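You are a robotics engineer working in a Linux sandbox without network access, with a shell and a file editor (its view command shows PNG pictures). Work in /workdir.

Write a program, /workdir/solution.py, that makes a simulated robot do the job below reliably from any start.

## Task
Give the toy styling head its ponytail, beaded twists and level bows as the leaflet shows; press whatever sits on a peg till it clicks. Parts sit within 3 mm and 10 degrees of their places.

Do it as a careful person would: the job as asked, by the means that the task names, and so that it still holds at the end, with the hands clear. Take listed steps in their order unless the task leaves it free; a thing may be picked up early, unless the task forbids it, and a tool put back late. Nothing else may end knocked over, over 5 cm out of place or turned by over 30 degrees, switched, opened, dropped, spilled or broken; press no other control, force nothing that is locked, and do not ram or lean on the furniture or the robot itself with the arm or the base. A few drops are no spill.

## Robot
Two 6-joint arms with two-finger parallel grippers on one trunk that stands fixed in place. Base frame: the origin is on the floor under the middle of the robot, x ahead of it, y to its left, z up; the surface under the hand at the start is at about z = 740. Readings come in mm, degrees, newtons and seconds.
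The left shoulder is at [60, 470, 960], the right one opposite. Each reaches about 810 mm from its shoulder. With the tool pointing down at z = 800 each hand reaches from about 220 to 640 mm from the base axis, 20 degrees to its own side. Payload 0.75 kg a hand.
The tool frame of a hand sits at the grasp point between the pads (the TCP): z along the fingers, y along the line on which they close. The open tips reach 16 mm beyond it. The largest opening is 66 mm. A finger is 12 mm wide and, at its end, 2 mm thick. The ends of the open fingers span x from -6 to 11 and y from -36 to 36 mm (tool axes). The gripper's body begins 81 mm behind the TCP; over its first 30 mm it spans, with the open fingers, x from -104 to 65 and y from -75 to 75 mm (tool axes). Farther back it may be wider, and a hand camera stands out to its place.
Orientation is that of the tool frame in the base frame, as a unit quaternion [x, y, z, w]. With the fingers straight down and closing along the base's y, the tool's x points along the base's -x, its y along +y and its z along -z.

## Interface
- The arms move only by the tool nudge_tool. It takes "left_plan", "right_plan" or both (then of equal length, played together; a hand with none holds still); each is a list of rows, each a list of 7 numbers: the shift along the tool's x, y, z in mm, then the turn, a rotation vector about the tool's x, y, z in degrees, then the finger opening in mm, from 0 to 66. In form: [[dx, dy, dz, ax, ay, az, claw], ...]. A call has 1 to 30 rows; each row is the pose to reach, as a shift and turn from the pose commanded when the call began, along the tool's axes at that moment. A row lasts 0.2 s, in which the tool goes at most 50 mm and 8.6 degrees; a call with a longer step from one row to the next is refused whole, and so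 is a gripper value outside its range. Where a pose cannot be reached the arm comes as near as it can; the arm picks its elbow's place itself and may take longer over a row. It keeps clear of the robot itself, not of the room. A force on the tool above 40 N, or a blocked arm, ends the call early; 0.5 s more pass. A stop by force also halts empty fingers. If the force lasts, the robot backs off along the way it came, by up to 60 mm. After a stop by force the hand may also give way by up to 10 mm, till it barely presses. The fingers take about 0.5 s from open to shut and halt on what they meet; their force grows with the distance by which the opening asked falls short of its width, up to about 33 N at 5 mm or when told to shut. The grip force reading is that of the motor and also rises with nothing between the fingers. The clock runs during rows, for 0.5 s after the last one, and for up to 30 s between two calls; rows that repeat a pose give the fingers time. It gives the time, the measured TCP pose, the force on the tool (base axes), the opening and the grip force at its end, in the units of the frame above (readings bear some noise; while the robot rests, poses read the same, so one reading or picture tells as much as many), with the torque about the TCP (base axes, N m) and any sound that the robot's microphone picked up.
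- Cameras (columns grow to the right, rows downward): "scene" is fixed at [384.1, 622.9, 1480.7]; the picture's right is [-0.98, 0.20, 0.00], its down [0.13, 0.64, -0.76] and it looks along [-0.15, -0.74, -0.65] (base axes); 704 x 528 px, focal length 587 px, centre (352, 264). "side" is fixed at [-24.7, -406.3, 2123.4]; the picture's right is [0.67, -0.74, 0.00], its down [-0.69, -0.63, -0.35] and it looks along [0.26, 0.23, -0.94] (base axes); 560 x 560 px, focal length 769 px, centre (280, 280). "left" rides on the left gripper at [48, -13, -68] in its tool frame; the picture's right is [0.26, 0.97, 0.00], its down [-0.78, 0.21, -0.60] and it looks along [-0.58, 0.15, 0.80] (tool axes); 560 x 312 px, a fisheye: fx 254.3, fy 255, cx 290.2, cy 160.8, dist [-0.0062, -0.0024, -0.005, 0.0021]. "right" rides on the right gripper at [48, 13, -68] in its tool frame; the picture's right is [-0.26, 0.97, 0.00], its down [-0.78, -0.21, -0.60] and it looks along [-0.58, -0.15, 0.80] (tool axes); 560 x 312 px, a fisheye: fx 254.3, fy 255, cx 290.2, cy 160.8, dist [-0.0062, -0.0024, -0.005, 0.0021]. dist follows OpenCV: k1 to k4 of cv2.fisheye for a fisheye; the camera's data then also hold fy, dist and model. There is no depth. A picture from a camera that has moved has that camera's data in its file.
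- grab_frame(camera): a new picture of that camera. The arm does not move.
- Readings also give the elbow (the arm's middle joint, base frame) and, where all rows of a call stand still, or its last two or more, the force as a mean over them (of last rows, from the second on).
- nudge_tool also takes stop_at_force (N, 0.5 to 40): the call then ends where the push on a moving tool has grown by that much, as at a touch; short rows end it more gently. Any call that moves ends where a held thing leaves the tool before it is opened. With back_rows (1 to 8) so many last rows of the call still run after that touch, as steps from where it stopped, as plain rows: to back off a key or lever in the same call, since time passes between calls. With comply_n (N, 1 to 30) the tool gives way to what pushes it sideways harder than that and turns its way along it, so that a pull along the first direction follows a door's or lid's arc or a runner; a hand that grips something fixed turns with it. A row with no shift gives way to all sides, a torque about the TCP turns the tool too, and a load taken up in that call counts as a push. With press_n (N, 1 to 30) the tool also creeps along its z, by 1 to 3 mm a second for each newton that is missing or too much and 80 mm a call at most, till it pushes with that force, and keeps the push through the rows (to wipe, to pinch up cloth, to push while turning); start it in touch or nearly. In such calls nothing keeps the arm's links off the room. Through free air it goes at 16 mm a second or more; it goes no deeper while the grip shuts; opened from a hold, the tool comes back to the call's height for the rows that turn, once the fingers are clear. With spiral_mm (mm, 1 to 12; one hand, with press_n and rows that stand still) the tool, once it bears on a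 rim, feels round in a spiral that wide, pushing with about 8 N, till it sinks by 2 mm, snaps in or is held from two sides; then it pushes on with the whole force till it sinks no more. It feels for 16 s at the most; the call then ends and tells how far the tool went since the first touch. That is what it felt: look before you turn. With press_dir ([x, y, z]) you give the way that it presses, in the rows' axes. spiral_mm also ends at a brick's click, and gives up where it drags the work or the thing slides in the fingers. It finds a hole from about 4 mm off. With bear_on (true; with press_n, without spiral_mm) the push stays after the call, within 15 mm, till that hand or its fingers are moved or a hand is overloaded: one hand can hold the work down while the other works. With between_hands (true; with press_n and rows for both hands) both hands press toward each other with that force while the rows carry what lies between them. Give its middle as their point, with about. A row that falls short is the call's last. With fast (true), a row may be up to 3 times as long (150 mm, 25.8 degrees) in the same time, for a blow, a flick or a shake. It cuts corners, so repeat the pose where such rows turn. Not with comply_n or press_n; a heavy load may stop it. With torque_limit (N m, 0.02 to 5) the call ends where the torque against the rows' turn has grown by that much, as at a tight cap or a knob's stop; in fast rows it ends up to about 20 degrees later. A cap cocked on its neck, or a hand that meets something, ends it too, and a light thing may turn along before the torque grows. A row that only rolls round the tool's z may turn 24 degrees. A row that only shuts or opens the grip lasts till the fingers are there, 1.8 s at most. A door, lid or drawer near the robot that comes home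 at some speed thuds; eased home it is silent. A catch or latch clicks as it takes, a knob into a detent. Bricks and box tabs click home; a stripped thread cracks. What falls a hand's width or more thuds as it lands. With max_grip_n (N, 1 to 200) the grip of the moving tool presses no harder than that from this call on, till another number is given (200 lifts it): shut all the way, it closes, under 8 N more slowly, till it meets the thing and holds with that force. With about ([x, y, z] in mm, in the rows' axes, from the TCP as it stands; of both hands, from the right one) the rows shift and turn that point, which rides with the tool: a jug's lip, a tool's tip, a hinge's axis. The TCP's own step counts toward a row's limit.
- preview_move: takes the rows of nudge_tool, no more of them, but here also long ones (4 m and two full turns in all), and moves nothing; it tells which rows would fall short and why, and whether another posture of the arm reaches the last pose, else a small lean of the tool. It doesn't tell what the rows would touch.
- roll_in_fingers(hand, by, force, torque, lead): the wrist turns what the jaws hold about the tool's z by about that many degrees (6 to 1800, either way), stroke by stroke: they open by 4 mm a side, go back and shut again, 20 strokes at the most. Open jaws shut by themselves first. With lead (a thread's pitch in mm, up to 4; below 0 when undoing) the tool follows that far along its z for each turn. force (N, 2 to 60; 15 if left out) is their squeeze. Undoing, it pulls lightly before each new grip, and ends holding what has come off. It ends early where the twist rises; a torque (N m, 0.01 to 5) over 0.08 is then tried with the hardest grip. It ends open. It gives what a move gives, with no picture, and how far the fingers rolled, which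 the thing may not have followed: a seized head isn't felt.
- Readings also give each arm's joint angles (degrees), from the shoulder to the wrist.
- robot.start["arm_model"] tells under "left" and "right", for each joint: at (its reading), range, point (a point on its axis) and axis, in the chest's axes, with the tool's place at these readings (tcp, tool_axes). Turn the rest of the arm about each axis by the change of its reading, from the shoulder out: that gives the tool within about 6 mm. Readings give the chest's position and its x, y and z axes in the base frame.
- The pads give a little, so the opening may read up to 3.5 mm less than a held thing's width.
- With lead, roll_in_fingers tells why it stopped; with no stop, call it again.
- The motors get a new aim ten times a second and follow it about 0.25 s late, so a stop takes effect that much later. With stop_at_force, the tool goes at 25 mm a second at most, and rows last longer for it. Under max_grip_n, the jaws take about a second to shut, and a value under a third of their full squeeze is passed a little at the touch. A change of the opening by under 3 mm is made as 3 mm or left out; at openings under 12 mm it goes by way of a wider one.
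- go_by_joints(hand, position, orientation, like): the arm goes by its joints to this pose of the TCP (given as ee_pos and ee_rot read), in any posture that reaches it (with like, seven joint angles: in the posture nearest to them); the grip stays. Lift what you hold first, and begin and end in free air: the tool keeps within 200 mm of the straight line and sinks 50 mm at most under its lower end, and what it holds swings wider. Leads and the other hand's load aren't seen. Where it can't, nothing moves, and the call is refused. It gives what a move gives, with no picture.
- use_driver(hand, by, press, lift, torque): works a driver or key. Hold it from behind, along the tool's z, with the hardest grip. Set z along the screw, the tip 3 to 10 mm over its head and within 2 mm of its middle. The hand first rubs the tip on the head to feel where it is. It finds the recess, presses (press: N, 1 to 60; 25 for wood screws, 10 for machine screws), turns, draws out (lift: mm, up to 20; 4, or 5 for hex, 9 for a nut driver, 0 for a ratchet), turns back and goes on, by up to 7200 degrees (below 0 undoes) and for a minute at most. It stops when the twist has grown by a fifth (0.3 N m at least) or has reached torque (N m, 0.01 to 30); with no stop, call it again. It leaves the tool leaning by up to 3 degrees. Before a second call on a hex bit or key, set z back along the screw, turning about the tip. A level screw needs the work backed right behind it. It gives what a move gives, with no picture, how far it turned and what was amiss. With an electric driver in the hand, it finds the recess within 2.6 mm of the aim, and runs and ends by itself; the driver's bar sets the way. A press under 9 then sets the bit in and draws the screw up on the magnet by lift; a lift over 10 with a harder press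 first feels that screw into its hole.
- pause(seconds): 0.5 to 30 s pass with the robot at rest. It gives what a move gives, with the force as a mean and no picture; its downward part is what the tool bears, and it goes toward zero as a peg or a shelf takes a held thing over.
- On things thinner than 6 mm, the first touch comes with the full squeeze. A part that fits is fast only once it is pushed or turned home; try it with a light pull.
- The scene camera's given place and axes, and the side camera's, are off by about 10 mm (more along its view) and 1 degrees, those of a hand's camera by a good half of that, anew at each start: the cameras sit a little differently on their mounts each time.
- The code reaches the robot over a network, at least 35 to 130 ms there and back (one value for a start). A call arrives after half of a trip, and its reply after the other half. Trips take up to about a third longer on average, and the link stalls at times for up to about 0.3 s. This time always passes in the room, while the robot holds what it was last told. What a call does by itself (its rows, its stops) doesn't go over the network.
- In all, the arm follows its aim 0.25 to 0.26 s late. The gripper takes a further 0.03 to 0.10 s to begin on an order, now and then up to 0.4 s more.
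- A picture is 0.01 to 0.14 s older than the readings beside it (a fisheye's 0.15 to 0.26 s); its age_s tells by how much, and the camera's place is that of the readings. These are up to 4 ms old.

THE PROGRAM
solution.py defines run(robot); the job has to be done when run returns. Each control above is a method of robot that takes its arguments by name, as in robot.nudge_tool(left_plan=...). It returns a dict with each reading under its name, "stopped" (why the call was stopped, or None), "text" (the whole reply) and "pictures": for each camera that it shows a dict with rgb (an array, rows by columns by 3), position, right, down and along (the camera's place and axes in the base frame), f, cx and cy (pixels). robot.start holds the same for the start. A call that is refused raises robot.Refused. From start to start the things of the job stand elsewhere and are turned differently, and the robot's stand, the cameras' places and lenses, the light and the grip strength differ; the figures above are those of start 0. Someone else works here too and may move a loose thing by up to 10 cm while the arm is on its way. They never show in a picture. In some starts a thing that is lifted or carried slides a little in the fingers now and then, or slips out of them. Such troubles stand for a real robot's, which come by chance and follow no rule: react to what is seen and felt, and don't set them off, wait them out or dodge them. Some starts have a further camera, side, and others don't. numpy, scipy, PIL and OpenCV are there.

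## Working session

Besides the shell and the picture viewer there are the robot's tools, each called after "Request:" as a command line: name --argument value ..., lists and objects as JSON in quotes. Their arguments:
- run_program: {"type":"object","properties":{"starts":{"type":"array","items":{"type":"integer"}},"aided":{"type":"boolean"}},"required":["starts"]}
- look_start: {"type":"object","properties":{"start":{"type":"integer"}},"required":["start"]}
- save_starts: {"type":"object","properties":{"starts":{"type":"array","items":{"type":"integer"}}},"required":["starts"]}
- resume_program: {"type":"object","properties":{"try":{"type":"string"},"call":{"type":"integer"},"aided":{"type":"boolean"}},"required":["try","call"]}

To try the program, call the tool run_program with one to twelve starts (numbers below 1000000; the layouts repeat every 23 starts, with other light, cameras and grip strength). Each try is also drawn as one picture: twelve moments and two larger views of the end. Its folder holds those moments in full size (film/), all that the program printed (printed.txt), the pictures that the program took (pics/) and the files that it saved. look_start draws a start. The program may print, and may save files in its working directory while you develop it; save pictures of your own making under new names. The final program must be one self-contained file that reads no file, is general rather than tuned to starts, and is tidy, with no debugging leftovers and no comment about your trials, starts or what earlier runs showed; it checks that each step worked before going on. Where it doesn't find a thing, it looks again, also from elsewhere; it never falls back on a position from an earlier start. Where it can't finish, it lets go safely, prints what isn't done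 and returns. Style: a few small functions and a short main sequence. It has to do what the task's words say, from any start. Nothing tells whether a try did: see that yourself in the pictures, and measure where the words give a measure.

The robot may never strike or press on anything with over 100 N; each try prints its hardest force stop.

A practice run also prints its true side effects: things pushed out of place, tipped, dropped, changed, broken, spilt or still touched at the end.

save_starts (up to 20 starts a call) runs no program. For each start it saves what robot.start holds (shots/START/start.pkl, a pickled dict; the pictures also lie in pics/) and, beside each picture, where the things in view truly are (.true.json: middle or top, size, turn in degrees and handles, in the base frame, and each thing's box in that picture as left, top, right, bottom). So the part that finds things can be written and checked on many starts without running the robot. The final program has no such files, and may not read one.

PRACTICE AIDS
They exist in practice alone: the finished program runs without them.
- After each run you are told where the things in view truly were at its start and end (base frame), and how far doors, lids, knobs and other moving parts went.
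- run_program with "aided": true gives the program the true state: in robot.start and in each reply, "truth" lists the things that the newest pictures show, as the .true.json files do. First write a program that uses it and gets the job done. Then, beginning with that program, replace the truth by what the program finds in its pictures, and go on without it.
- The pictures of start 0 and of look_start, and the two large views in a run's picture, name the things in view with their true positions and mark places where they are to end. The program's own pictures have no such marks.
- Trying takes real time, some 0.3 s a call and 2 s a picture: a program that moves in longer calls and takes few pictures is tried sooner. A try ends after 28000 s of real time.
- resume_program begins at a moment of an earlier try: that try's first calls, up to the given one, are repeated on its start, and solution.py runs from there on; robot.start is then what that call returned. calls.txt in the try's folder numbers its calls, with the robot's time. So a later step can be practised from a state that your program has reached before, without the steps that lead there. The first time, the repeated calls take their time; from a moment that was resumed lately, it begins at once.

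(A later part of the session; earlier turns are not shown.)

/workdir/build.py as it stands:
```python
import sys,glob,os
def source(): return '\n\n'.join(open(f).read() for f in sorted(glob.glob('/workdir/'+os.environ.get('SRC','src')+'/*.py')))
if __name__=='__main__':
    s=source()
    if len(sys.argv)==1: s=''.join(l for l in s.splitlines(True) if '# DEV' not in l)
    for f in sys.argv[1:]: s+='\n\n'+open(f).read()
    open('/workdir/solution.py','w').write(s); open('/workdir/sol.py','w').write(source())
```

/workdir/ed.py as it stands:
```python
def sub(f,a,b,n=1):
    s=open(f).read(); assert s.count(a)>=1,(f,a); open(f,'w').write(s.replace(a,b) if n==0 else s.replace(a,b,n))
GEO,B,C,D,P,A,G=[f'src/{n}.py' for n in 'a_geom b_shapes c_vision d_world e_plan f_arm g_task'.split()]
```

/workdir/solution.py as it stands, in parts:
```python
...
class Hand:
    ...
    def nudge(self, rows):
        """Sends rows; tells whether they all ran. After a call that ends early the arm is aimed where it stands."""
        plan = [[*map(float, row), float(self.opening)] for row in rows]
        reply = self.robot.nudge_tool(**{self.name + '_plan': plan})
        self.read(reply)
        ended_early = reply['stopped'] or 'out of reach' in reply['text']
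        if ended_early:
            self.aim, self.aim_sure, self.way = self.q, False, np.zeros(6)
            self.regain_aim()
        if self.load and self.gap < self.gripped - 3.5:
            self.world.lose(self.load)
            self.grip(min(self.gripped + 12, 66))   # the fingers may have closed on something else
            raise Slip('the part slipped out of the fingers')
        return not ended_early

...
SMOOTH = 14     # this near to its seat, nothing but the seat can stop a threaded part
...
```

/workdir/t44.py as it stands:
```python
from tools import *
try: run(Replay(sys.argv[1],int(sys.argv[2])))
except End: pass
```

```bash
cd /workdir && for d in runs/038_*; do echo "== $d"; grep -v "^   at" $d/notes.txt | sed -E 's/([(XYpq])-?[0-9.]+,-?[0-9.]+,/\1/g; s/ tool .*//; s/(left [01]\.[0-9][0-9]) .*/\1/' | cut -c1-160 | tr '\n' '|' | sed 's/|   /; /g' | tr '|' '\n' | head -40; done
```

```text
== runs/038_start426451
easel [ 163. -126.] missing []
stem left 0.7 tilt 50  # 27; IMITATED SLIP at 2.3; fit 0.56 0.76 lined -0.8,1.2,12.0 (8.8 X8.5 (8.1 p2.0 SLIP down 0.2,0.2,1.1 20N(23) -0.2,0.4,-0.3; left 0.76
scrunchie right 0.3 tilt 28  # 70; IMITATED SLIP at 12.1; fit 0.99 0.00 lined 0.1,0.6,47.1 SLIP down 0.1,0.3,1.2; left 0.99
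ring right 1.2 tilt 28  # 103; IMITATED SLIP at 14.2; fit 1.00 0.00 lined -0.3,-0.3,32.4 SLIP down 0.6,0.1,1.2; left 1.00
puff right 0.8 tilt 28  # 132; fit 0.97 0.00 lined 0.0,1.4,9.9 down 0.4,-0.7,2.4 15N(21) -0.4,-0.4,0.7; left 0.98
pink twist left 2.0 tilt 60  # 156; IMITATED SLIP at 4.2; fit 0.65 0.95 lined 0.8,0.4,11.8 (9.2 X9.1 SLIP down 0.3,0.6,0.3 25N(22) 0.1,0.6,-1.7; left 0.76
blue twist right 3.2 tilt 75  # 198; IMITATED SLIP at 2.3; fit 0.77 0.80 lined 0.6,-0.4,12.0 (9.4 X9.6 SLIP down 1.2,-0.3,1.6 20N(21) 0.9,-0.9,0.1; left 0.83
white bead left 0.3 tilt 28  # 238; IMITATED SLIP at 10.3; fit 1.00 0.00 lined -0.1,-0.3,44.3 (32.5 p26.6 SLIP down 1.1,0.9,0.6; left 1.00
white bead left 5.1 tilt 36 relay # 272; left 1.00
white bead right 0.8 tilt 10  # 290; IMITATED SLIP at 9.7; fit 0.82 0.96 lined -0.4,-0.2,44.4 (35.4 p29.8 SLIP down -0.1,0.0,0.6; left 1.00
purple bead left 0.3 tilt 20  # 324; IMITATED SLIP at 14.8; fit 1.00 0.00 lined 0.1,0.6,30.4 (18.4 p14.8 SLIP down -1.5,-0.5,1.5; left 1.00
purple bead right 0.2 tilt 28  # 354; IMITATED SLIP at 11.4; fit 1.00 0.00 lined 1.7,-0.6,29.6 (18.9 p11.4 SLIP down 0.3,-0.0,0.5; left 1.00
pink bobble left 0.3 tilt 28  # 386; IMITATED SLIP at 2.9; fit 1.00 0.00 lined -0.1,-0.8,11.5 (10.4 X9.8 (9.6 p4.8 SLIP down -0.6,0.2,1.1 15N(17) -0.4,-0.2,-0.3; left 0.99
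blue bobble right 1.3 tilt 36  # 423; IMITATED SLIP at 3.1; fit 0.99 0.00 lined 0.4,-0.1,10.2 (9.4 p3.8 SLIP down 0.2,-0.1,0.7 20N(21) 0.4,0.7,-0.5; left 0.98
bow left 2.1 tilt 36  # 456; IMITATED SLIP at 3.1; fit 0.99 0.57 lined 0.5,-0.5,11.2 SLIP down -1.3,0.2,0.4; left 0.91
bow right 3.0 tilt 0  # 487; IMITATED SLIP at 2.0; fit 0.93 0.82 lined -0.7,1.4,10.7 SLIP down 0.6,0.4,0.9; left 0.98
== runs/038_start896074
easel [ 142. -114.] missing []
stem right 1.2 tilt 90  # 18
stem: the part is no longer where it was
stem right 0.8 tilt 90  # 20
stem: the part is no longer where it was
stem right 0.8 tilt 75  # 22; IMITATED SLIP at 1.6; fit 0.75 0.96 lined -0.9,-0.4,10.4 (7.4 p1.8 SLIP down 0.2,0.1,1.9 20N(23) 0.9,-0.6,0.7; left 0.74
scrunchie right 0.4 tilt 28  # 58; IMITATED SLIP at 12.6; fit 1.00 0.00 lined 0.4,-0.1,45.5 SLIP down -0.6,-0.2,-0.2; left 0.97
ring right 1.2 tilt 20  # 89; IMITATED SLIP at 12.1; fit 1.00 0.00 lined -0.1,0.2,30.8 SLIP down 0.8,0.2,0.9; left 1.00
puff right 0.3 tilt 28  # 120; fit 1.00 0.00 lined -0.1,0.3,9.9 down -0.2,-0.1,2.3 15N(16) -0.7,-0.1,1.4; left 1.00
pink twist left 2.0 tilt 60  # 145; IMITATED SLIP at 1.9; fit 0.69 0.94 lined 0.9,0.1,11.9 (9.4 X9.3 (9.4 X9.3 (8.0 X5.8 q4.8 SLIP down 0.6,-0.0,0.4 20N(18) -0.0,-0.5,-1.4; left 0.77
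blue twist right 2.1 tilt 50  # 190; IMITATED SLIP at 2.9; fit 0.73 0.71 lined -0.9,-0.8,11.0 (8.8 p5.2 SLIP down 0.9,-0.7,0.9 20N(22) 0.5,-1.1,-0.2; left 0.83
white bead left 0.4 tilt 20  # 228; IMITATED SLIP at 13.9; fit 1.00 0.00 lined -0.2,0.7,45.9 SLIP down -0.2,-0.7,-0.2; left 1.00
white bead right 0.3 tilt 20  # 259; IMITATED SLIP at 11.0; fit 0.88 0.00 lined 0.6,0.1,46.3 (35.8 X35.7 q28.3 SLIP down -0.7,0.3,1.2; left 1.00
purple bead left 0.6 tilt 20  # 297; IMITATED SLIP at 14.0; fit 0.99 0.00 lined -0.7,-0.2,30.2 (18.9 p14.0 SLIP down -0.3,-0.5,1.2; left 1.00
purple bead right 2.1 tilt 36  # 328; IMITATED SLIP at 11.4; fit 1.00 0.00 lined -0.9,0.2,29.8 SLIP down 0.8,1.4,0.7; left 1.00
pink bobble left 0.2 tilt 28  # 360; IMITATED SLIP at 2.4; fit 1.00 0.00 lined -0.5,0.1,11.2 (10.3 X10.2 SLIP down 0.8,0.3,1.0 15N(15) 0.8,0.2,-0.2; left 1.00
blue bobble left 4.1 tilt -28 relay # 394; left 1.00
blue bobble right 0.8 tilt 10  # 410; IMITATED SLIP at 2.5; fit 0.98 0.00 lined 0.8,-0.3,11.2 (10.4 X10.4 SLIP down 0.6,0.4,-0.0 20N(22) 0.6,0.3,-0.5; left 0.98
bow right 5.1 tilt 0 relay # 446; left 0.98
bow left 1.6 tilt 20  # 464; IMITATED SLIP at 2.3; fit 0.99 0.55 lined -1.0,-0.3,10.3 SLIP down 0.1,-0.1,0.7; left 0.94
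bow left 18.8 tilt -38 relay # 495; left 0.99
bow right 3.9 tilt 0  # 512; IMITATED SLIP at 1.9; fit 0.97 0.91 lined 1.0,-0.0,11.7 SLIP down 0.8,0.3,-0.0; left 0.97
```

```bash
cd /workdir && python3 - <<'E'
from ed import *
sub(A,"self.gap < self.gripped - 3.5:","self.gap < max(self.gripped - 8, 3):")
E
python3 t44.py 32:824968 120 | tail -2; python3 build.py && cp solution.py final_039.py && rm -rf src_039 && cp -r src src_039 && awk 'length>120{print FNR": "length}' solution.py; grep -n "DEV\|print(\|note\|show(" solution.py; sed -n '/^class Fitting/,/^# -* the job/p' solution.py
python3 -c "
import random; random.seed(9039); print([random.randint(2000,999999) for _ in range(24)])"
```

```text
   fit 1.00 0.00 lined 1.3,-0.8,30.0 down 0.5,0.3,1.8 tool [ 1.   0.4 -1.4]
replay ends at 121 grab_frame
1556:            print(f'{step.part}: {setback}')
1585:        print(f'Not done: {", ".join(step.part for step in steps)}. The {steps[0].part}: {trouble}.')
class Fitting:
    """Brings the part in a hand onto its pin."""

    def __init__(self, hand, hold, carrier, step):
        self.hand, self.hold, self.part, self.carrier, self.step = hand, hold, hand.load, carrier, step
        self.seat = step.seat
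        self.drift = np.zeros(2)    # how far aside of its aim the part tends to land

    def tool_at(self, height, aside=(0, 0)):
        return self.carrier.place() @ self.seat @ shift(*aside, height) @ inv(self.part.pose)

    def position(self):
        """Where the part is from its seat: aside (x, y) and height."""
        at = (inv(self.carrier.place() @ self.seat) @ self.part.place())[:3, 3]
        return at[:2], at[2]

    def line_up(self, from_the_sides):
        """Looks at the pin and the part, and holds the part just over the pin's tip."""
        hand, tip, seats = self.hand, self.step.travel, self.step.seat @ spins(self.part.shape)
        planned, spheres = self.part.pose, obstacles(hand.world, [self.part] + stack(hand.world, self.carrier))
        costs = fitting_costs(hand.side, self.carrier.place() @ seats, self.step, planned, self.hold, spheres)
        self.seat = seats[cheapest(costs)]
        for side in (40, -40) if from_the_sides else []:
            view = self.tool_at(tip) @ shift(0, side, -60)
            if stroke_costs(hand.side, view[None, None], hand.boxes(), obstacles(hand.world, [self.part]))[0] < 8:
                hand.travel(hand.posture(view))
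                hand.look()
        hand.travel(hand.posture(self.tool_at(tip + STANDOFF)))
        for height in (tip + 10, tip + 3):
            hand.look()
            if has_turned(self.part, planned):
                return False
            if not hand.settle(self.tool_at(height), [1.2, 1.2, 1.5] if height < tip + 5 else 5):
                return False
        return True

    def advance(self, goal, aside):
        """Lowers the part to this height, with a light push if need be; tells whether it got there."""
        enough = max(goal + 2.5, NEARLY)
        self.hand.glide(self.tool_at(goal, aside - self.drift), pace=4, learn=False)
        if self.position()[1] > enough:
            self.drift += np.clip(0.4 * (self.position()[0] - aside), -0.6, 0.6)
            self.hand.press(7)
        if enough < self.position()[1] < self.step.travel - 1 and not self.hand.clicked:
            self.hand.press(13)
        if enough < self.position()[1] < SMOOTH and not self.step.clicks:    # it has slid on in the fingers
            self.part.pose = self.part.pose @ shift(z=-self.position()[1])
        return self.position()[1] < enough

    def lower(self, spread):
        """Lowers the part along the pin. Where it catches, it is lifted and tried again a little aside."""
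        tries, goal, self.drift = list(spread * TRIES), np.inf, np.zeros(2)
        while goal > 0 and not self.hand.clicked:
            goal = max(self.position()[1] - STRIDE, -0.5)
            if not self.advance(goal, tries[0]):
                del tries[0]
                if not tries:
                    return False
                self.lift_to(tries[0] - self.drift)
                goal = np.inf
        return True

    def lift_to(self, anew):
        """Moves a part that has caught aside. If it caught above the pin's tip, it reaches farther than it seemed."""
        self.part.pose = self.part.pose @ shift(z=-np.clip(self.position()[1] - self.step.travel - 1.5, 0, 4))
        aside, height = self.position()
        self.hand.glide(self.tool_at(height + 4, aside), self.tool_at(height + 8, anew),
                        self.tool_at(height + 2.5, anew), pace=4, learn=False)

    def on_pin(self):
        aside, height = self.position()
        return norm(aside) < 5 and -3.5 < height < NEARLY + 1

    def press_home(self):
        for force in (10, 15, 20, 25, 30, 34) if self.step.clicks else []:
            if self.on_pin() and not self.hand.clicked:
                self.hand.press(force)
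        self.hand.relax()
        return self.hand.clicked if self.step.clicks else self.on_pin()

    def bring_home(self, spread):
        """Tells whether the part got home. One that slips out on the way is felt for at its seat."""
        hand, held = self.hand, self.part.pose
        try:
            return self.lower(spread) and self.press_home()
        except Slip:
            hand.settle(self.carrier.place() @ self.seat @ shift(z=1) @ inv(held), 1.5)
            close_on(hand, self.hold)
            hand.world.put(self.part, hand.tool, held, SLID)
            return self.press_home()

    def run(self, failures):
        """After earlier failures the pin is also looked at from the sides, and sought more widely."""
        self.hand.clicked = False
        if not any(self.line_up(self.part.shape.lies or failures + attempt > 0) for attempt in range(3)):
            raise Setback('the part cannot be lined up with its pin')
        if not self.bring_home(0.7 + 0.2 * min(failures, 3)):
            self.hand.glide(self.tool_at(self.step.travel + STANDOFF, self.position()[0]), pace=5, learn=False)
            self.hand.look()
            raise Setback('the part does not go onto its pin')
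        doubt = [0.2, 0.2, 0.3, 1, 1, 0.5] if self.step.clicks else [0.8, 0.8, 0.5, 2, 2, 0.1]
        let_go(self.hand, self.hold, self.carrier, self.seat, doubt)


# ---------------------------------------------------------------- the job
[923175, 176376, 401077, 307315, 305176, 538423, 783626, 705417, 783238, 605319, 511773, 792027, 976175, 536941, 296220, 399919, 450101, 359679, 321657, 58577, 412199, 443562, 202366, 930934]
```

Request:
run_program --starts '[923175,176376,401077,307315,305176,538423,783626,705417,783238,605319,511773,792027]'

```text
start 923175: the program ran to its end; ended at 916 s after 517 calls; force stops 0; side effects: none; picture: runs/039_start923175/film.png
truly, at the start (base frame, mm): pink toy scrunchie middle [327.0, -355.0, 747.0], turned 97.0 degrees; yellow ponytail ring middle [316.0, -191.0, 746.0], turned -83.0 degrees; white hair bead middle [462.0, -364.0, 748.0], turned -8.0 degrees; purple hair bead middle [299.0, 107.0, 748.0], turned -12.0 degrees; white hair bead middle [255.0, -59.0, 748.0], turned -142.0 degrees; purple hair bead middle [350.0, -245.0, 748.0], turned -167.0 degrees; ponytail stem middle [381.0, 28.0, 751.0], turned -150.0 degrees; curly hair puff middle [479.0, -291.0, 763.0], turned -54.0 degrees; pink banded hair twist middle [601.0, 115.0, 750.0], turned -148.0 degrees; pink ball bobble middle [511.0, -50.0, 751.0], turned -136.0 degrees; blue banded hair twist middle [521.0, -451.0, 750.0], turned 12.0 degrees; blue ball bobble middle [256.0, -383.0, 751.0], turned -114.0 degrees; green toy bow middle [440.0, 45.0, 748.0], turned -95.0 degrees; green toy bow middle [505.0, -204.0, 748.0], turned -14.0 degrees; leaflet middle [687.0, -276.0, 873.0], turned -90.0 degrees
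truly, at the end (base frame, mm): pink toy scrunchie middle [428.0, -151.0, 916.0], turned 39.0 degrees; yellow ponytail ring middle [428.0, -150.0, 930.0], turned 137.0 degrees; white hair bead middle [440.0, -214.0, 899.0], turned 6.0 degrees; purple hair bead middle [442.0, -77.0, 909.0], turned -115.0 degrees; white hair bead middle [440.0, -88.0, 899.0], turned -3.0 degrees; purple hair bead middle [441.0, -225.0, 909.0], turned -15.0 degrees; ponytail stem middle [428.0, -151.0, 928.0], turned 72.0 degrees; curly hair puff middle [428.0, -151.0, 968.0], turned -68.0 degrees; pink banded hair twist middle [440.0, -85.0, 903.0], turned 104.0 degrees; pink ball bobble middle [444.0, -61.0, 924.0], turned -43.0 degrees; blue banded hair twist middle [440.0, -217.0, 903.0], turned 179.0 degrees; blue ball bobble middle [444.0, -241.0, 924.0], turned -71.0 degrees; green toy bow middle [380.0, -118.0, 879.0], turned 51.0 degrees; green toy bow middle [380.0, -184.0, 879.0], turned -52.0 degrees; floral chest drawer middle [398.0, 447.0, 780.0], turned -87.0 degrees; gold drawer knob middle [303.0, 467.0, 749.0], turned -90.0 degrees

start 176376: the program ran to its end; ended at 905 s after 513 calls; force stops 0; side effects: none; picture: runs/039_start176376/film.png
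truly, at the start (base frame, mm): pink toy scrunchie middle [429.0, -286.0, 747.0], turned 30.0 degrees; yellow ponytail ring middle [586.0, 168.0, 746.0], turned 82.0 degrees; white hair bead middle [529.0, -310.0, 748.0], turned 121.0 degrees; purple hair bead middle [425.0, -226.0, 748.0], turned 92.0 degrees; white hair bead middle [567.0, -166.0, 748.0], turned 109.0 degrees; purple hair bead middle [342.0, -117.0, 748.0], turned -164.0 degrees; ponytail stem middle [568.0, 93.0, 751.0], turned 12.0 degrees; curly hair puff middle [521.0, -234.0, 763.0], turned -122.0 degrees; pink banded hair twist middle [359.0, 219.0, 750.0], turned -103.0 degrees; pink ball bobble middle [513.0, 103.0, 751.0], turned -27.0 degrees; blue banded hair twist middle [304.0, -344.0, 750.0], turned -10.0 degrees; blue ball bobble middle [596.0, -59.0, 751.0], turned 43.0 degrees; green toy bow middle [360.0, -205.0, 748.0], turned 4.0 degrees; green toy bow middle [448.0, -356.0, 748.0], turned 52.0 degrees
truly, at the end (base frame, mm): pink toy scrunchie middle [478.0, -51.0, 916.0], turned -165.0 degrees; yellow ponytail ring middle [478.0, -51.0, 930.0], turned 39.0 degrees; white hair bead middle [490.0, 12.0, 899.0], turned -39.0 degrees; purple hair bead middle [491.0, -125.0, 909.0], turned -178.0 degrees; white hair bead middle [489.0, -114.0, 899.0], turned -109.0 degrees; purple hair bead middle [491.0, 23.0, 909.0], turned -72.0 degrees; ponytail stem middle [478.0, -51.0, 928.0], turned 45.0 degrees; curly hair puff middle [478.0, -51.0, 968.0], turned 148.0 degrees; pink banded hair twist middle [490.0, 15.0, 903.0], turned 122.0 degrees; pink ball bobble middle [494.0, 39.0, 924.0], turned 126.0 degrees; blue banded hair twist middle [490.0, -117.0, 903.0], turned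 -139.0 degrees; blue ball bobble middle [494.0, -141.0, 924.0], turned -140.0 degrees; green toy bow middle [430.0, -84.0, 879.0], turned -51.0 degrees; green toy bow middle [430.0, -18.0, 879.0], turned 52.0 degrees; white round brick middle [338.0, -611.0, 752.0], turned 84.0 degrees; white two-by-two brick middle [407.0, -614.0, 752.0], turned 86.0 degrees
white bead: the part is no longer where it was
white bead: the fingers did not close on the part as meant

start 401077: the program ran to its end; ended at 1156 s after 594 calls; force stops 0; side effects: none; picture: runs/039_start401077/film.png
truly, at the start (base frame, mm): pink toy scrunchie middle [375.0, 229.0, 747.0], turned -88.0 degrees; yellow ponytail ring middle [556.0, 326.0, 746.0], turned -93.0 degrees; white hair bead middle [582.0, -193.0, 748.0], turned 47.0 degrees; purple hair bead middle [354.0, -8.0, 748.0], turned -101.0 degrees; white hair bead middle [412.0, 291.0, 748.0], turned 6.0 degrees; purple hair bead middle [353.0, -201.0, 748.0], turned -128.0 degrees; ponytail stem middle [514.0, 24.0, 751.0], turned -104.0 degrees; curly hair puff middle [578.0, -50.0, 763.0], turned -94.0 degrees; pink banded hair twist middle [563.0, 54.0, 750.0], turned 152.0 degrees; pink ball bobble middle [534.0, 227.0, 751.0], turned -84.0 degrees; blue banded hair twist middle [501.0, -112.0, 750.0], turned 98.0 degrees; blue ball bobble middle [390.0, -95.0, 751.0], turned 152.0 degrees; green toy bow middle [321.0, 135.0, 748.0], turned -131.0 degrees; green toy bow middle [421.0, -37.0, 748.0], turned 13.0 degrees
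truly, at the end (base frame, mm): pink toy scrunchie middle [479.0, 99.0, 916.0], turned 74.0 degrees; yellow ponytail ring middle [479.0, 99.0, 930.0], turned 3.0 degrees; white hair bead middle [489.0, 36.0, 899.0], turned -52.0 degrees; purple hair bead middle [491.0, 173.0, 909.0], turned -21.0 degrees; white hair bead middle [489.0, 162.0, 899.0], turned -59.0 degrees; purple hair bead middle [491.0, 25.0, 909.0], turned -12.0 degrees; ponytail stem middle [478.0, 99.0, 928.0], turned 154.0 degrees; curly hair puff middle [478.0, 99.0, 968.0], turned -142.0 degrees; pink banded hair twist middle [490.0, 165.0, 903.0], turned 168.0 degrees; pink ball bobble middle [494.0, 189.0, 924.0], turned 110.0 degrees; blue banded hair twist middle [490.0, 33.0, 903.0], turned -163.0 degrees; blue ball bobble middle [494.0, 9.0, 924.0], turned 180.0 degrees; green toy bow middle [430.0, 66.0, 879.0], turned 128.0 degrees; green toy bow middle [430.0, 132.0, 879.0], turned 51.0 degrees; white round brick middle [338.0, -461.0, 752.0], turned 84.0 degrees; white one-by-two brick middle [336.0, -514.0, 752.0], turned -89.0 degrees
stem: the part is no longer where it was
stem: the part slipped out of the fingers
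puff: the part is no longer where it was

start 307315: the program ran to its end; ended at 865 s after 494 calls; force stops 0; side effects: none; picture: runs/039_start307315/film.png
truly, at the start (base frame, mm): pink toy scrunchie middle [429.0, -286.0, 747.0], turned 30.0 degrees; yellow ponytail ring middle [586.0, 168.0, 746.0], turned 82.0 degrees; white hair bead middle [529.0, -310.0, 748.0], turned 121.0 degrees; purple hair bead middle [425.0, -226.0, 748.0], turned 92.0 degrees; white hair bead middle [567.0, -166.0, 748.0], turned 109.0 degrees; purple hair bead middle [342.0, -117.0, 748.0], turned -164.0 degrees; ponytail stem middle [568.0, 93.0, 751.0], turned 12.0 degrees; curly hair puff middle [521.0, -234.0, 763.0], turned -122.0 degrees; pink banded hair twist middle [359.0, 219.0, 750.0], turned -103.0 degrees; pink ball bobble middle [513.0, 103.0, 751.0], turned -27.0 degrees; blue banded hair twist middle [304.0, -344.0, 750.0], turned -10.0 degrees; blue ball bobble middle [596.0, -59.0, 751.0], turned 43.0 degrees; green toy bow middle [360.0, -205.0, 748.0], turned 4.0 degrees; green toy bow middle [448.0, -356.0, 748.0], turned 52.0 degrees
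truly, at the end (base frame, mm): pink toy scrunchie middle [477.0, -51.0, 916.0], turned -165.0 degrees; yellow ponytail ring middle [479.0, -52.0, 930.0], turned 39.0 degrees; white hair bead middle [489.0, 12.0, 899.0], turned -28.0 degrees; purple hair bead middle [491.0, -125.0, 909.0], turned 177.0 degrees; white hair bead middle [489.0, -114.0, 899.0], turned -36.0 degrees; purple hair bead middle [491.0, 23.0, 909.0], turned -74.0 degrees; ponytail stem middle [478.0, -51.0, 928.0], turned 48.0 degrees; curly hair puff middle [478.0, -51.0, 968.0], turned 146.0 degrees; pink banded hair twist middle [490.0, 15.0, 903.0], turned 123.0 degrees; pink ball bobble middle [494.0, 39.0, 924.0], turned 126.0 degrees; blue banded hair twist middle [490.0, -117.0, 903.0], turned -58.0 degrees; blue ball bobble middle [494.0, -141.0, 924.0], turned -124.0 degrees; green toy bow middle [430.0, -84.0, 879.0], turned -52.0 degrees; green toy bow middle [430.0, -18.0, 879.0], turned 52.0 degrees; white round brick middle [338.0, -611.0, 752.0], turned 84.0 degrees; white two-by-two brick middle [407.0, -614.0, 752.0], turned 86.0 degrees

start 305176: the program ran to its end; ended at 809 s after 473 calls; force stops 0; side effects: none; picture: runs/039_start305176/film.png
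truly, at the start (base frame, mm): pink toy scrunchie middle [429.0, -286.0, 747.0], turned 30.0 degrees; yellow ponytail ring middle [586.0, 168.0, 746.0], turned 82.0 degrees; white hair bead middle [529.0, -310.0, 748.0], turned 121.0 degrees; purple hair bead middle [425.0, -226.0, 748.0], turned 92.0 degrees; white hair bead middle [567.0, -166.0, 748.0], turned 109.0 degrees; purple hair bead middle [342.0, -117.0, 748.0], turned -164.0 degrees; ponytail stem middle [568.0, 93.0, 751.0], turned 12.0 degrees; curly hair puff middle [521.0, -234.0, 763.0], turned -122.0 degrees; pink banded hair twist middle [359.0, 219.0, 750.0], turned -103.0 degrees; pink ball bobble middle [513.0, 103.0, 751.0], turned -27.0 degrees; blue banded hair twist middle [304.0, -344.0, 750.0], turned -10.0 degrees; blue ball bobble middle [596.0, -59.0, 751.0], turned 43.0 degrees; green toy bow middle [360.0, -205.0, 748.0], turned 4.0 degrees; green toy bow middle [448.0, -356.0, 748.0], turned 52.0 degrees
truly, at the end (base frame, mm): pink toy scrunchie middle [478.0, -51.0, 916.0], turned -166.0 degrees; yellow ponytail ring middle [478.0, -51.0, 930.0], turned 7.0 degrees; white hair bead middle [490.0, 12.0, 899.0], turned -40.0 degrees; purple hair bead middle [491.0, -125.0, 909.0], turned 178.0 degrees; white hair bead middle [489.0, -114.0, 899.0], turned -37.0 degrees; purple hair bead middle [491.0, 23.0, 909.0], turned -74.0 degrees; ponytail stem middle [478.0, -51.0, 928.0], turned 45.0 degrees; curly hair puff middle [478.0, -51.0, 968.0], turned 147.0 degrees; pink banded hair twist middle [490.0, 15.0, 903.0], turned 122.0 degrees; pink ball bobble middle [494.0, 39.0, 924.0], turned 125.0 degrees; blue banded hair twist middle [490.0, -117.0, 903.0], turned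 -58.0 degrees; blue ball bobble middle [494.0, -141.0, 924.0], turned -125.0 degrees; green toy bow middle [430.0, -84.0, 879.0], turned -52.0 degrees; green toy bow middle [430.0, -18.0, 879.0], turned 51.0 degrees; floral chest drawer middle [448.0, 547.0, 780.0], turned -87.0 degrees; gold drawer knob middle [353.0, 567.0, 749.0], turned -90.0 degrees

start 538423: the program ran to its end; ended at 724 s after 433 calls; force stops 0; side effects: none; picture: runs/039_start538423/film.png
truly, at the start (base frame, mm): pink toy scrunchie middle [278.0, -184.0, 747.0], turned 68.0 degrees; yellow ponytail ring middle [527.0, 144.0, 746.0], turned -120.0 degrees; white hair bead middle [374.0, -63.0, 748.0], turned 153.0 degrees; purple hair bead middle [358.0, 131.0, 748.0], turned -152.0 degrees; white hair bead middle [287.0, 200.0, 748.0], turned -21.0 degrees; purple hair bead middle [524.0, 18.0, 748.0], turned -157.0 degrees; ponytail stem middle [351.0, 194.0, 751.0], turned 30.0 degrees; curly hair puff middle [471.0, -282.0, 763.0], turned -149.0 degrees; pink banded hair twist middle [330.0, 334.0, 750.0], turned 137.0 degrees; pink ball bobble middle [301.0, 81.0, 751.0], turned 42.0 degrees; blue banded hair twist middle [371.0, -138.0, 750.0], turned -10.0 degrees; blue ball bobble middle [539.0, -102.0, 751.0], turned 71.0 degrees; green toy bow middle [509.0, 216.0, 748.0], turned 0.0 degrees; green toy bow middle [246.0, -262.0, 748.0], turned -49.0 degrees
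truly, at the end (base frame, mm): pink toy scrunchie middle [428.0, 50.0, 916.0], turned -141.0 degrees; yellow ponytail ring middle [429.0, 49.0, 930.0], turned -106.0 degrees; white hair bead middle [439.0, -14.0, 899.0], turned -25.0 degrees; purple hair bead middle [441.0, 123.0, 909.0], turned 42.0 degrees; white hair bead middle [440.0, 112.0, 899.0], turned -82.0 degrees; purple hair bead middle [441.0, -25.0, 909.0], turned 47.0 degrees; ponytail stem middle [428.0, 49.0, 928.0], turned -31.0 degrees; curly hair puff middle [428.0, 49.0, 968.0], turned 152.0 degrees; pink banded hair twist middle [440.0, 115.0, 903.0], turned 104.0 degrees; pink ball bobble middle [444.0, 139.0, 924.0], turned 78.0 degrees; blue banded hair twist middle [440.0, -17.0, 903.0], turned -171.0 degrees; blue ball bobble middle [444.0, -41.0, 924.0], turned 8.0 degrees; green toy bow middle [380.0, 82.0, 879.0], turned -128.0 degrees; green toy bow middle [380.0, 16.0, 879.0], turned -52.0 degrees; white round brick middle [288.0, -511.0, 752.0], turned 84.0 degrees; white two-by-two brick middle [357.0, -514.0, 752.0], turned 86.0 degrees

start 783626: the program ran to its end; ended at 757 s after 460 calls; force stops 0; side effects: none; picture: runs/039_start783626/film.png
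truly, at the start (base frame, mm): pink toy scrunchie middle [278.0, -184.0, 747.0], turned 68.0 degrees; yellow ponytail ring middle [527.0, 144.0, 746.0], turned -120.0 degrees; white hair bead middle [374.0, -63.0, 748.0], turned 153.0 degrees; purple hair bead middle [358.0, 131.0, 748.0], turned -152.0 degrees; white hair bead middle [287.0, 200.0, 748.0], turned -21.0 degrees; purple hair bead middle [524.0, 18.0, 748.0], turned -157.0 degrees; ponytail stem middle [351.0, 194.0, 751.0], turned 30.0 degrees; curly hair puff middle [471.0, -281.0, 763.0], turned -149.0 degrees; pink banded hair twist middle [330.0, 335.0, 750.0], turned 137.0 degrees; pink ball bobble middle [301.0, 81.0, 751.0], turned 42.0 degrees; blue banded hair twist middle [371.0, -137.0, 750.0], turned -10.0 degrees; blue ball bobble middle [539.0, -102.0, 751.0], turned 72.0 degrees; green toy bow middle [509.0, 217.0, 748.0], turned 0.0 degrees; green toy bow middle [246.0, -262.0, 748.0], turned -49.0 degrees
truly, at the end (base frame, mm): pink toy scrunchie middle [429.0, 49.0, 916.0], turned -140.0 degrees; yellow ponytail ring middle [428.0, 49.0, 930.0], turned -108.0 degrees; white hair bead middle [439.0, 112.0, 899.0], turned -115.0 degrees; purple hair bead middle [441.0, 124.0, 909.0], turned 41.0 degrees; white hair bead middle [439.0, -14.0, 899.0], turned -165.0 degrees; purple hair bead middle [441.0, -25.0, 909.0], turned 42.0 degrees; ponytail stem middle [428.0, 49.0, 928.0], turned -31.0 degrees; curly hair puff middle [428.0, 49.0, 968.0], turned 108.0 degrees; pink banded hair twist middle [440.0, 115.0, 903.0], turned 123.0 degrees; pink ball bobble middle [444.0, 139.0, 924.0], turned 76.0 degrees; blue banded hair twist middle [440.0, -16.0, 903.0], turned -123.0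 degrees; blue ball bobble middle [444.0, -41.0, 924.0], turned 7.0 degrees; green toy bow middle [380.0, 82.0, 879.0], turned -129.0 degrees; green toy bow middle [380.0, 16.0, 879.0], turned -51.0 degrees; white round brick middle [288.0, -510.0, 752.0], turned 84.0 degrees; white two-by-two brick middle [357.0, -514.0, 752.0], turned 86.0 degrees

start 705417: the program ran to its end; ended at 813 s after 464 calls; force stops 0; side effects: none; picture: runs/039_start705417/film.png
truly, at the start (base frame, mm): pink toy scrunchie middle [399.0, -298.0, 747.0], turned -86.0 degrees; yellow ponytail ring middle [300.0, 198.0, 746.0], turned -158.0 degrees; white hair bead middle [501.0, -284.0, 748.0], turned 78.0 degrees; purple hair bead middle [337.0, -271.0, 748.0], turned 108.0 degrees; white hair bead middle [363.0, 62.0, 748.0], turned 128.0 degrees; purple hair bead middle [491.0, 144.0, 748.0], turned 127.0 degrees; ponytail stem middle [379.0, 135.0, 751.0], turned 134.0 degrees; curly hair puff middle [305.0, -115.0, 763.0], turned -17.0 degrees; pink banded hair twist middle [491.0, -213.0, 750.0], turned 108.0 degrees; pink ball bobble middle [451.0, 212.0, 751.0], turned 134.0 degrees; blue banded hair twist middle [537.0, -132.0, 750.0], turned 118.0 degrees; blue ball bobble middle [389.0, -223.0, 751.0], turned -125.0 degrees; green toy bow middle [514.0, 60.0, 748.0], turned 27.0 degrees; green toy bow middle [468.0, -361.0, 748.0], turned 52.0 degrees; leaflet middle [687.0, -176.0, 873.0], turned -90.0 degrees
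truly, at the end (base frame, mm): pink toy scrunchie middle [428.0, -50.0, 916.0], turned 81.0 degrees; yellow ponytail ring middle [429.0, -51.0, 930.0], turned 27.0 degrees; white hair bead middle [439.0, -114.0, 899.0], turned -137.0 degrees; purple hair bead middle [441.0, -125.0, 909.0], turned 179.0 degrees; white hair bead middle [439.0, 12.0, 899.0], turned -47.0 degrees; purple hair bead middle [441.0, 23.0, 909.0], turned -65.0 degrees; ponytail stem middle [428.0, -51.0, 928.0], turned 74.0 degrees; curly hair puff middle [428.0, -51.0, 968.0], turned -107.0 degrees; pink banded hair twist middle [440.0, 15.0, 903.0], turned 149.0 degrees; pink ball bobble middle [444.0, 39.0, 924.0], turned 137.0 degrees; blue banded hair twist middle [440.0, -117.0, 903.0], turned -123.0 degrees; blue ball bobble middle [444.0, -141.0, 924.0], turned -29.0 degrees; green toy bow middle [380.0, -18.0, 879.0], turned -129.0 degrees; green toy bow middle [380.0, -84.0, 879.0], turned 128.0 degrees; floral chest drawer middle [398.0, 547.0, 780.0], turned -87.0 degrees; gold drawer knob middle [303.0, 567.0, 749.0], turned -90.0 degrees
stem: the part is no longer where it was

start 783238: the program ran to its end; ended at 887 s after 492 calls; force stops 0; side effects: none; picture: runs/039_start783238/film.png
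truly, at the start (base frame, mm): pink toy scrunchie middle [333.0, -322.0, 747.0], turned 170.0 degrees; yellow ponytail ring middle [416.0, 5.0, 746.0], turned 72.0 degrees; white hair bead middle [325.0, -256.0, 748.0], turned 148.0 degrees; purple hair bead middle [349.0, -18.0, 748.0], turned -24.0 degrees; white hair bead middle [554.0, -227.0, 748.0], turned -134.0 degrees; purple hair bead middle [329.0, -414.0, 748.0], turned 77.0 degrees; ponytail stem middle [275.0, 52.0, 751.0], turned -158.0 degrees; curly hair puff middle [279.0, -177.0, 763.0], turned 55.0 degrees; pink banded hair twist middle [388.0, 101.0, 750.0], turned -139.0 degrees; pink ball bobble middle [279.0, -66.0, 751.0], turned -139.0 degrees; blue banded hair twist middle [443.0, -364.0, 750.0], turned -170.0 degrees; blue ball bobble middle [501.0, -458.0, 751.0], turned -107.0 degrees; green toy bow middle [502.0, -45.0, 748.0], turned -175.0 degrees; green toy bow middle [490.0, -290.0, 748.0], turned 153.0 degrees; leaflet middle [687.0, -276.0, 873.0], turned -90.0 degrees
truly, at the end (base frame, mm): pink toy scrunchie middle [428.0, -151.0, 916.0], turned -84.0 degrees; yellow ponytail ring middle [429.0, -151.0, 930.0], turned 12.0 degrees; white hair bead middle [440.0, -214.0, 899.0], turned -115.0 degrees; purple hair bead middle [441.0, -77.0, 909.0], turned 130.0 degrees; white hair bead middle [440.0, -88.0, 899.0], turned -137.0 degrees; purple hair bead middle [441.0, -225.0, 909.0], turned 122.0 degrees; ponytail stem middle [428.0, -151.0, 928.0], turned 59.0 degrees; curly hair puff middle [428.0, -151.0, 968.0], turned -111.0 degrees; pink banded hair twist middle [440.0, -85.0, 903.0], turned 171.0 degrees; pink ball bobble middle [444.0, -61.0, 924.0], turned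 -2.0 degrees; blue banded hair twist middle [440.0, -217.0, 903.0], turned 180.0 degrees; blue ball bobble middle [444.0, -241.0, 924.0], turned -3.0 degrees; green toy bow middle [380.0, -184.0, 879.0], turned 128.0 degrees; green toy bow middle [380.0, -118.0, 879.0], turned -129.0 degrees; floral chest drawer middle [398.0, 447.0, 780.0], turned -87.0 degrees; gold drawer knob middle [303.0, 467.0, 749.0], turned -90.0 degrees

start 605319: the program ran to its end; ended at 782 s after 447 calls; force stops 0; side effects: none; picture: runs/039_start605319/film.png
truly, at the start (base frame, mm): pink toy scrunchie middle [406.0, -210.0, 747.0], turned -171.0 degrees; yellow ponytail ring middle [440.0, 64.0, 746.0], turned 93.0 degrees; white hair bead middle [403.0, -297.0, 748.0], turned 143.0 degrees; purple hair bead middle [614.0, 134.0, 748.0], turned 92.0 degrees; white hair bead middle [351.0, 125.0, 748.0], turned -2.0 degrees; purple hair bead middle [463.0, -319.0, 748.0], turned 33.0 degrees; ponytail stem middle [588.0, 46.0, 751.0], turned -34.0 degrees; curly hair puff middle [573.0, -226.0, 763.0], turned 136.0 degrees; pink banded hair twist middle [583.0, -23.0, 750.0], turned -15.0 degrees; pink ball bobble middle [476.0, 14.0, 751.0], turned -168.0 degrees; blue banded hair twist middle [453.0, -399.0, 750.0], turned 173.0 degrees; blue ball bobble middle [370.0, 6.0, 751.0], turned -129.0 degrees; green toy bow middle [350.0, -102.0, 748.0], turned 28.0 degrees; green toy bow middle [289.0, -53.0, 748.0], turned 113.0 degrees; leaflet middle [737.0, -226.0, 873.0], turned -90.0 degrees
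truly, at the end (base frame, mm): pink toy scrunchie middle [479.0, -101.0, 916.0], turned 69.0 degrees; yellow ponytail ring middle [478.0, -100.0, 930.0], turned 153.0 degrees; white hair bead middle [490.0, -164.0, 899.0], turned -146.0 degrees; purple hair bead middle [491.0, -27.0, 909.0], turned 171.0 degrees; white hair bead middle [489.0, -38.0, 899.0], turned -179.0 degrees; purple hair bead middle [491.0, -175.0, 909.0], turned 158.0 degrees; ponytail stem middle [478.0, -101.0, 928.0], turned 159.0 degrees; curly hair puff middle [478.0, -101.0, 968.0], turned 120.0 degrees; pink banded hair twist middle [490.0, -35.0, 903.0], turned -10.0 degrees; pink ball bobble middle [494.0, -11.0, 924.0], turned -62.0 degrees; blue ball bobble middle [494.0, -191.0, 924.0], turned 148.0 degrees; green toy bow middle [430.0, -134.0, 879.0], turned -52.0 degrees; green toy bow middle [430.0, -68.0, 879.0], turned 52.0 degrees; floral chest drawer middle [448.0, 497.0, 780.0], turned -87.0 degrees; floral chest drawer middle [448.0, 587.0, 780.0], turned -95.0 degrees; grooved mirror post middle [553.0, 472.0, 790.0], turned 90.0 degrees
pink twist: the part cannot be brought there as it is held

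start 511773: the program ran to its end; ended at 744 s after 455 calls; force stops 0; side effects: none; picture: runs/039_start511773/film.png
truly, at the start (base frame, mm): pink toy scrunchie middle [296.0, -195.0, 747.0], turned -14.0 degrees; yellow ponytail ring middle [496.0, 11.0, 746.0], turned 81.0 degrees; white hair bead middle [262.0, -292.0, 748.0], turned 105.0 degrees; purple hair bead middle [262.0, 87.0, 748.0], turned -123.0 degrees; white hair bead middle [310.0, 126.0, 748.0], turned 135.0 degrees; purple hair bead middle [237.0, -44.0, 748.0], turned 88.0 degrees; ponytail stem middle [479.0, -156.0, 751.0], turned -60.0 degrees; curly hair puff middle [384.0, -246.0, 763.0], turned -83.0 degrees; pink banded hair twist middle [365.0, 158.0, 750.0], turned -110.0 degrees; pink ball bobble middle [435.0, 192.0, 751.0], turned 39.0 degrees; blue banded hair twist middle [429.0, -347.0, 750.0], turned -166.0 degrees; blue ball bobble middle [348.0, -4.0, 751.0], turned 139.0 degrees; green toy bow middle [523.0, 153.0, 748.0], turned -62.0 degrees; green toy bow middle [355.0, -359.0, 748.0], turned 78.0 degrees
truly, at the end (base frame, mm): pink toy scrunchie middle [378.0, -101.0, 916.0], turned -163.0 degrees; yellow ponytail ring middle [378.0, -101.0, 930.0], turned 81.0 degrees; white hair bead middle [389.0, -164.0, 899.0], turned 168.0 degrees; purple hair bead middle [391.0, -27.0, 909.0], turned 137.0 degrees; white hair bead middle [390.0, -38.0, 899.0], turned 6.0 degrees; purple hair bead middle [391.0, -175.0, 909.0], turned 97.0 degrees; ponytail stem middle [378.0, -101.0, 928.0], turned -139.0 degrees; curly hair puff middle [378.0, -101.0, 968.0], turned 68.0 degrees; pink banded hair twist middle [390.0, -35.0, 903.0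], turned -180.0 degrees; pink ball bobble middle [394.0, -11.0, 924.0], turned -105.0 degrees; blue banded hair twist middle [390.0, -167.0, 903.0], turned -58.0 degrees; blue ball bobble middle [394.0, -191.0, 924.0], turned 46.0 degrees; green toy bow middle [330.0, -134.0, 879.0], turned 129.0 degrees; green toy bow middle [330.0, -68.0, 879.0], turned 52.0 degrees; floral chest drawer middle [348.0, 497.0, 780.0], turned -87.0 degrees; grooved mirror post middle [453.0, 472.0, 790.0], turned 90.0 degrees

start 792027: the program ran to its end; ended at 947 s after 536 calls; force stops 0; side effects: none; picture: runs/039_start792027/film.png
truly, at the start (base frame, mm): pink toy scrunchie middle [300.0, -297.0, 747.0], turned -115.0 degrees; yellow ponytail ring middle [279.0, -58.0, 746.0], turned 28.0 degrees; white hair bead middle [477.0, -291.0, 748.0], turned 40.0 degrees; purple hair bead middle [418.0, 124.0, 748.0], turned -28.0 degrees; white hair bead middle [452.0, 48.0, 748.0], turned -60.0 degrees; purple hair bead middle [360.0, -23.0, 748.0], turned 113.0 degrees; ponytail stem middle [372.0, 41.0, 751.0], turned 130.0 degrees; curly hair puff middle [282.0, -177.0, 763.0], turned -40.0 degrees; pink banded hair twist middle [514.0, -99.0, 750.0], turned -15.0 degrees; pink ball bobble middle [292.0, 6.0, 751.0], turned 132.0 degrees; blue banded hair twist middle [410.0, -333.0, 750.0], turned -29.0 degrees; blue ball bobble middle [430.0, -398.0, 751.0], turned 41.0 degrees; green toy bow middle [445.0, -26.0, 748.0], turned -157.0 degrees; green toy bow middle [529.0, -225.0, 748.0], turned 79.0 degrees
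truly, at the end (base frame, mm): pink toy scrunchie middle [428.0, -151.0, 916.0], turned 4.0 degrees; yellow ponytail ring middle [428.0, -150.0, 930.0], turned 26.0 degrees; white hair bead middle [439.0, -214.0, 899.0], turned 175.0 degrees; purple hair bead middle [441.0, -77.0, 909.0], turned 144.0 degrees; white hair bead middle [440.0, -88.0, 899.0], turned 53.0 degrees; purple hair bead middle [441.0, -225.0, 909.0], turned 25.0 degrees; ponytail stem middle [428.0, -151.0, 928.0], turned 70.0 degrees; curly hair puff middle [428.0, -151.0, 968.0], turned 155.0 degrees; pink banded hair twist middle [440.0, -85.0, 903.0], turned -160.0 degrees; pink ball bobble middle [444.0, -61.0, 924.0], turned -44.0 degrees; blue banded hair twist middle [440.0, -217.0, 903.0], turned -123.0 degrees; blue ball bobble middle [444.0, -241.0, 924.0], turned 53.0 degrees; green toy bow middle [380.0, -118.0, 879.0], turned 52.0 degrees; green toy bow middle [380.0, -184.0, 879.0], turned 128.0 degrees; floral chest drawer middle [398.0, 447.0, 780.0], turned -87.0 degrees; floral chest drawer middle [398.0, 537.0, 780.0], turned -95.0 degrees
stem: the part is no longer where it was
pink twist: the part cannot be brought there as it is held
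pink twist: the part does not go onto its pin
```

```bash
cd /workdir && cmp solution.py final_039.py && echo same && wc -l solution.py && ls runs | grep ^039 && grep -n "open(\|DEV\|print(" solution.py
```

```text
same
1587 solution.py
039_start176376
039_start305176
039_start307315
039_start401077
039_start511773
039_start538423
039_start605319
039_start705417
039_start783238
039_start783626
039_start792027
039_start923175
1556:            print(f'{step.part}: {setback}')
1585:        print(f'Not done: {", ".join(step.part for step in steps)}. The {steps[0].part}: {trouble}.')
```

```bash
cd /workdir && ls runs/039_start605319 runs/039_start605319/film; for d in runs/039_*; do echo "== $d"; cat $d/printed.txt | head -20; done
```

```text
runs/039_start605319:
calls.txt
film
film.png
pics
printed.txt
solution.py

runs/039_start605319/film:
00_0s.png
01_29s.png
02_75s.png
03_102s.png
04_131s.png
05_167s.png
06_222s.png
07_316s.png
08_400s.png
09_500s.png
10_659s.png
11_782s.png
== runs/039_start176376
white bead: the part is no longer where it was
white bead: the fingers did not close on the part as meant
== runs/039_start305176
== runs/039_start307315
== runs/039_start401077
stem: the part is no longer where it was
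stem: the part slipped out of the fingers
puff: the part is no longer where it was
== runs/039_start511773
== runs/039_start538423
== runs/039_start605319
pink twist: the part cannot be brought there as it is held
== runs/039_start705417
stem: the part is no longer where it was
== runs/039_start783238
== runs/039_start783626
== runs/039_start792027
stem: the part is no longer where it was
pink twist: the part cannot be brought there as it is held
pink twist: the part does not go onto its pin
== runs/039_start923175
```

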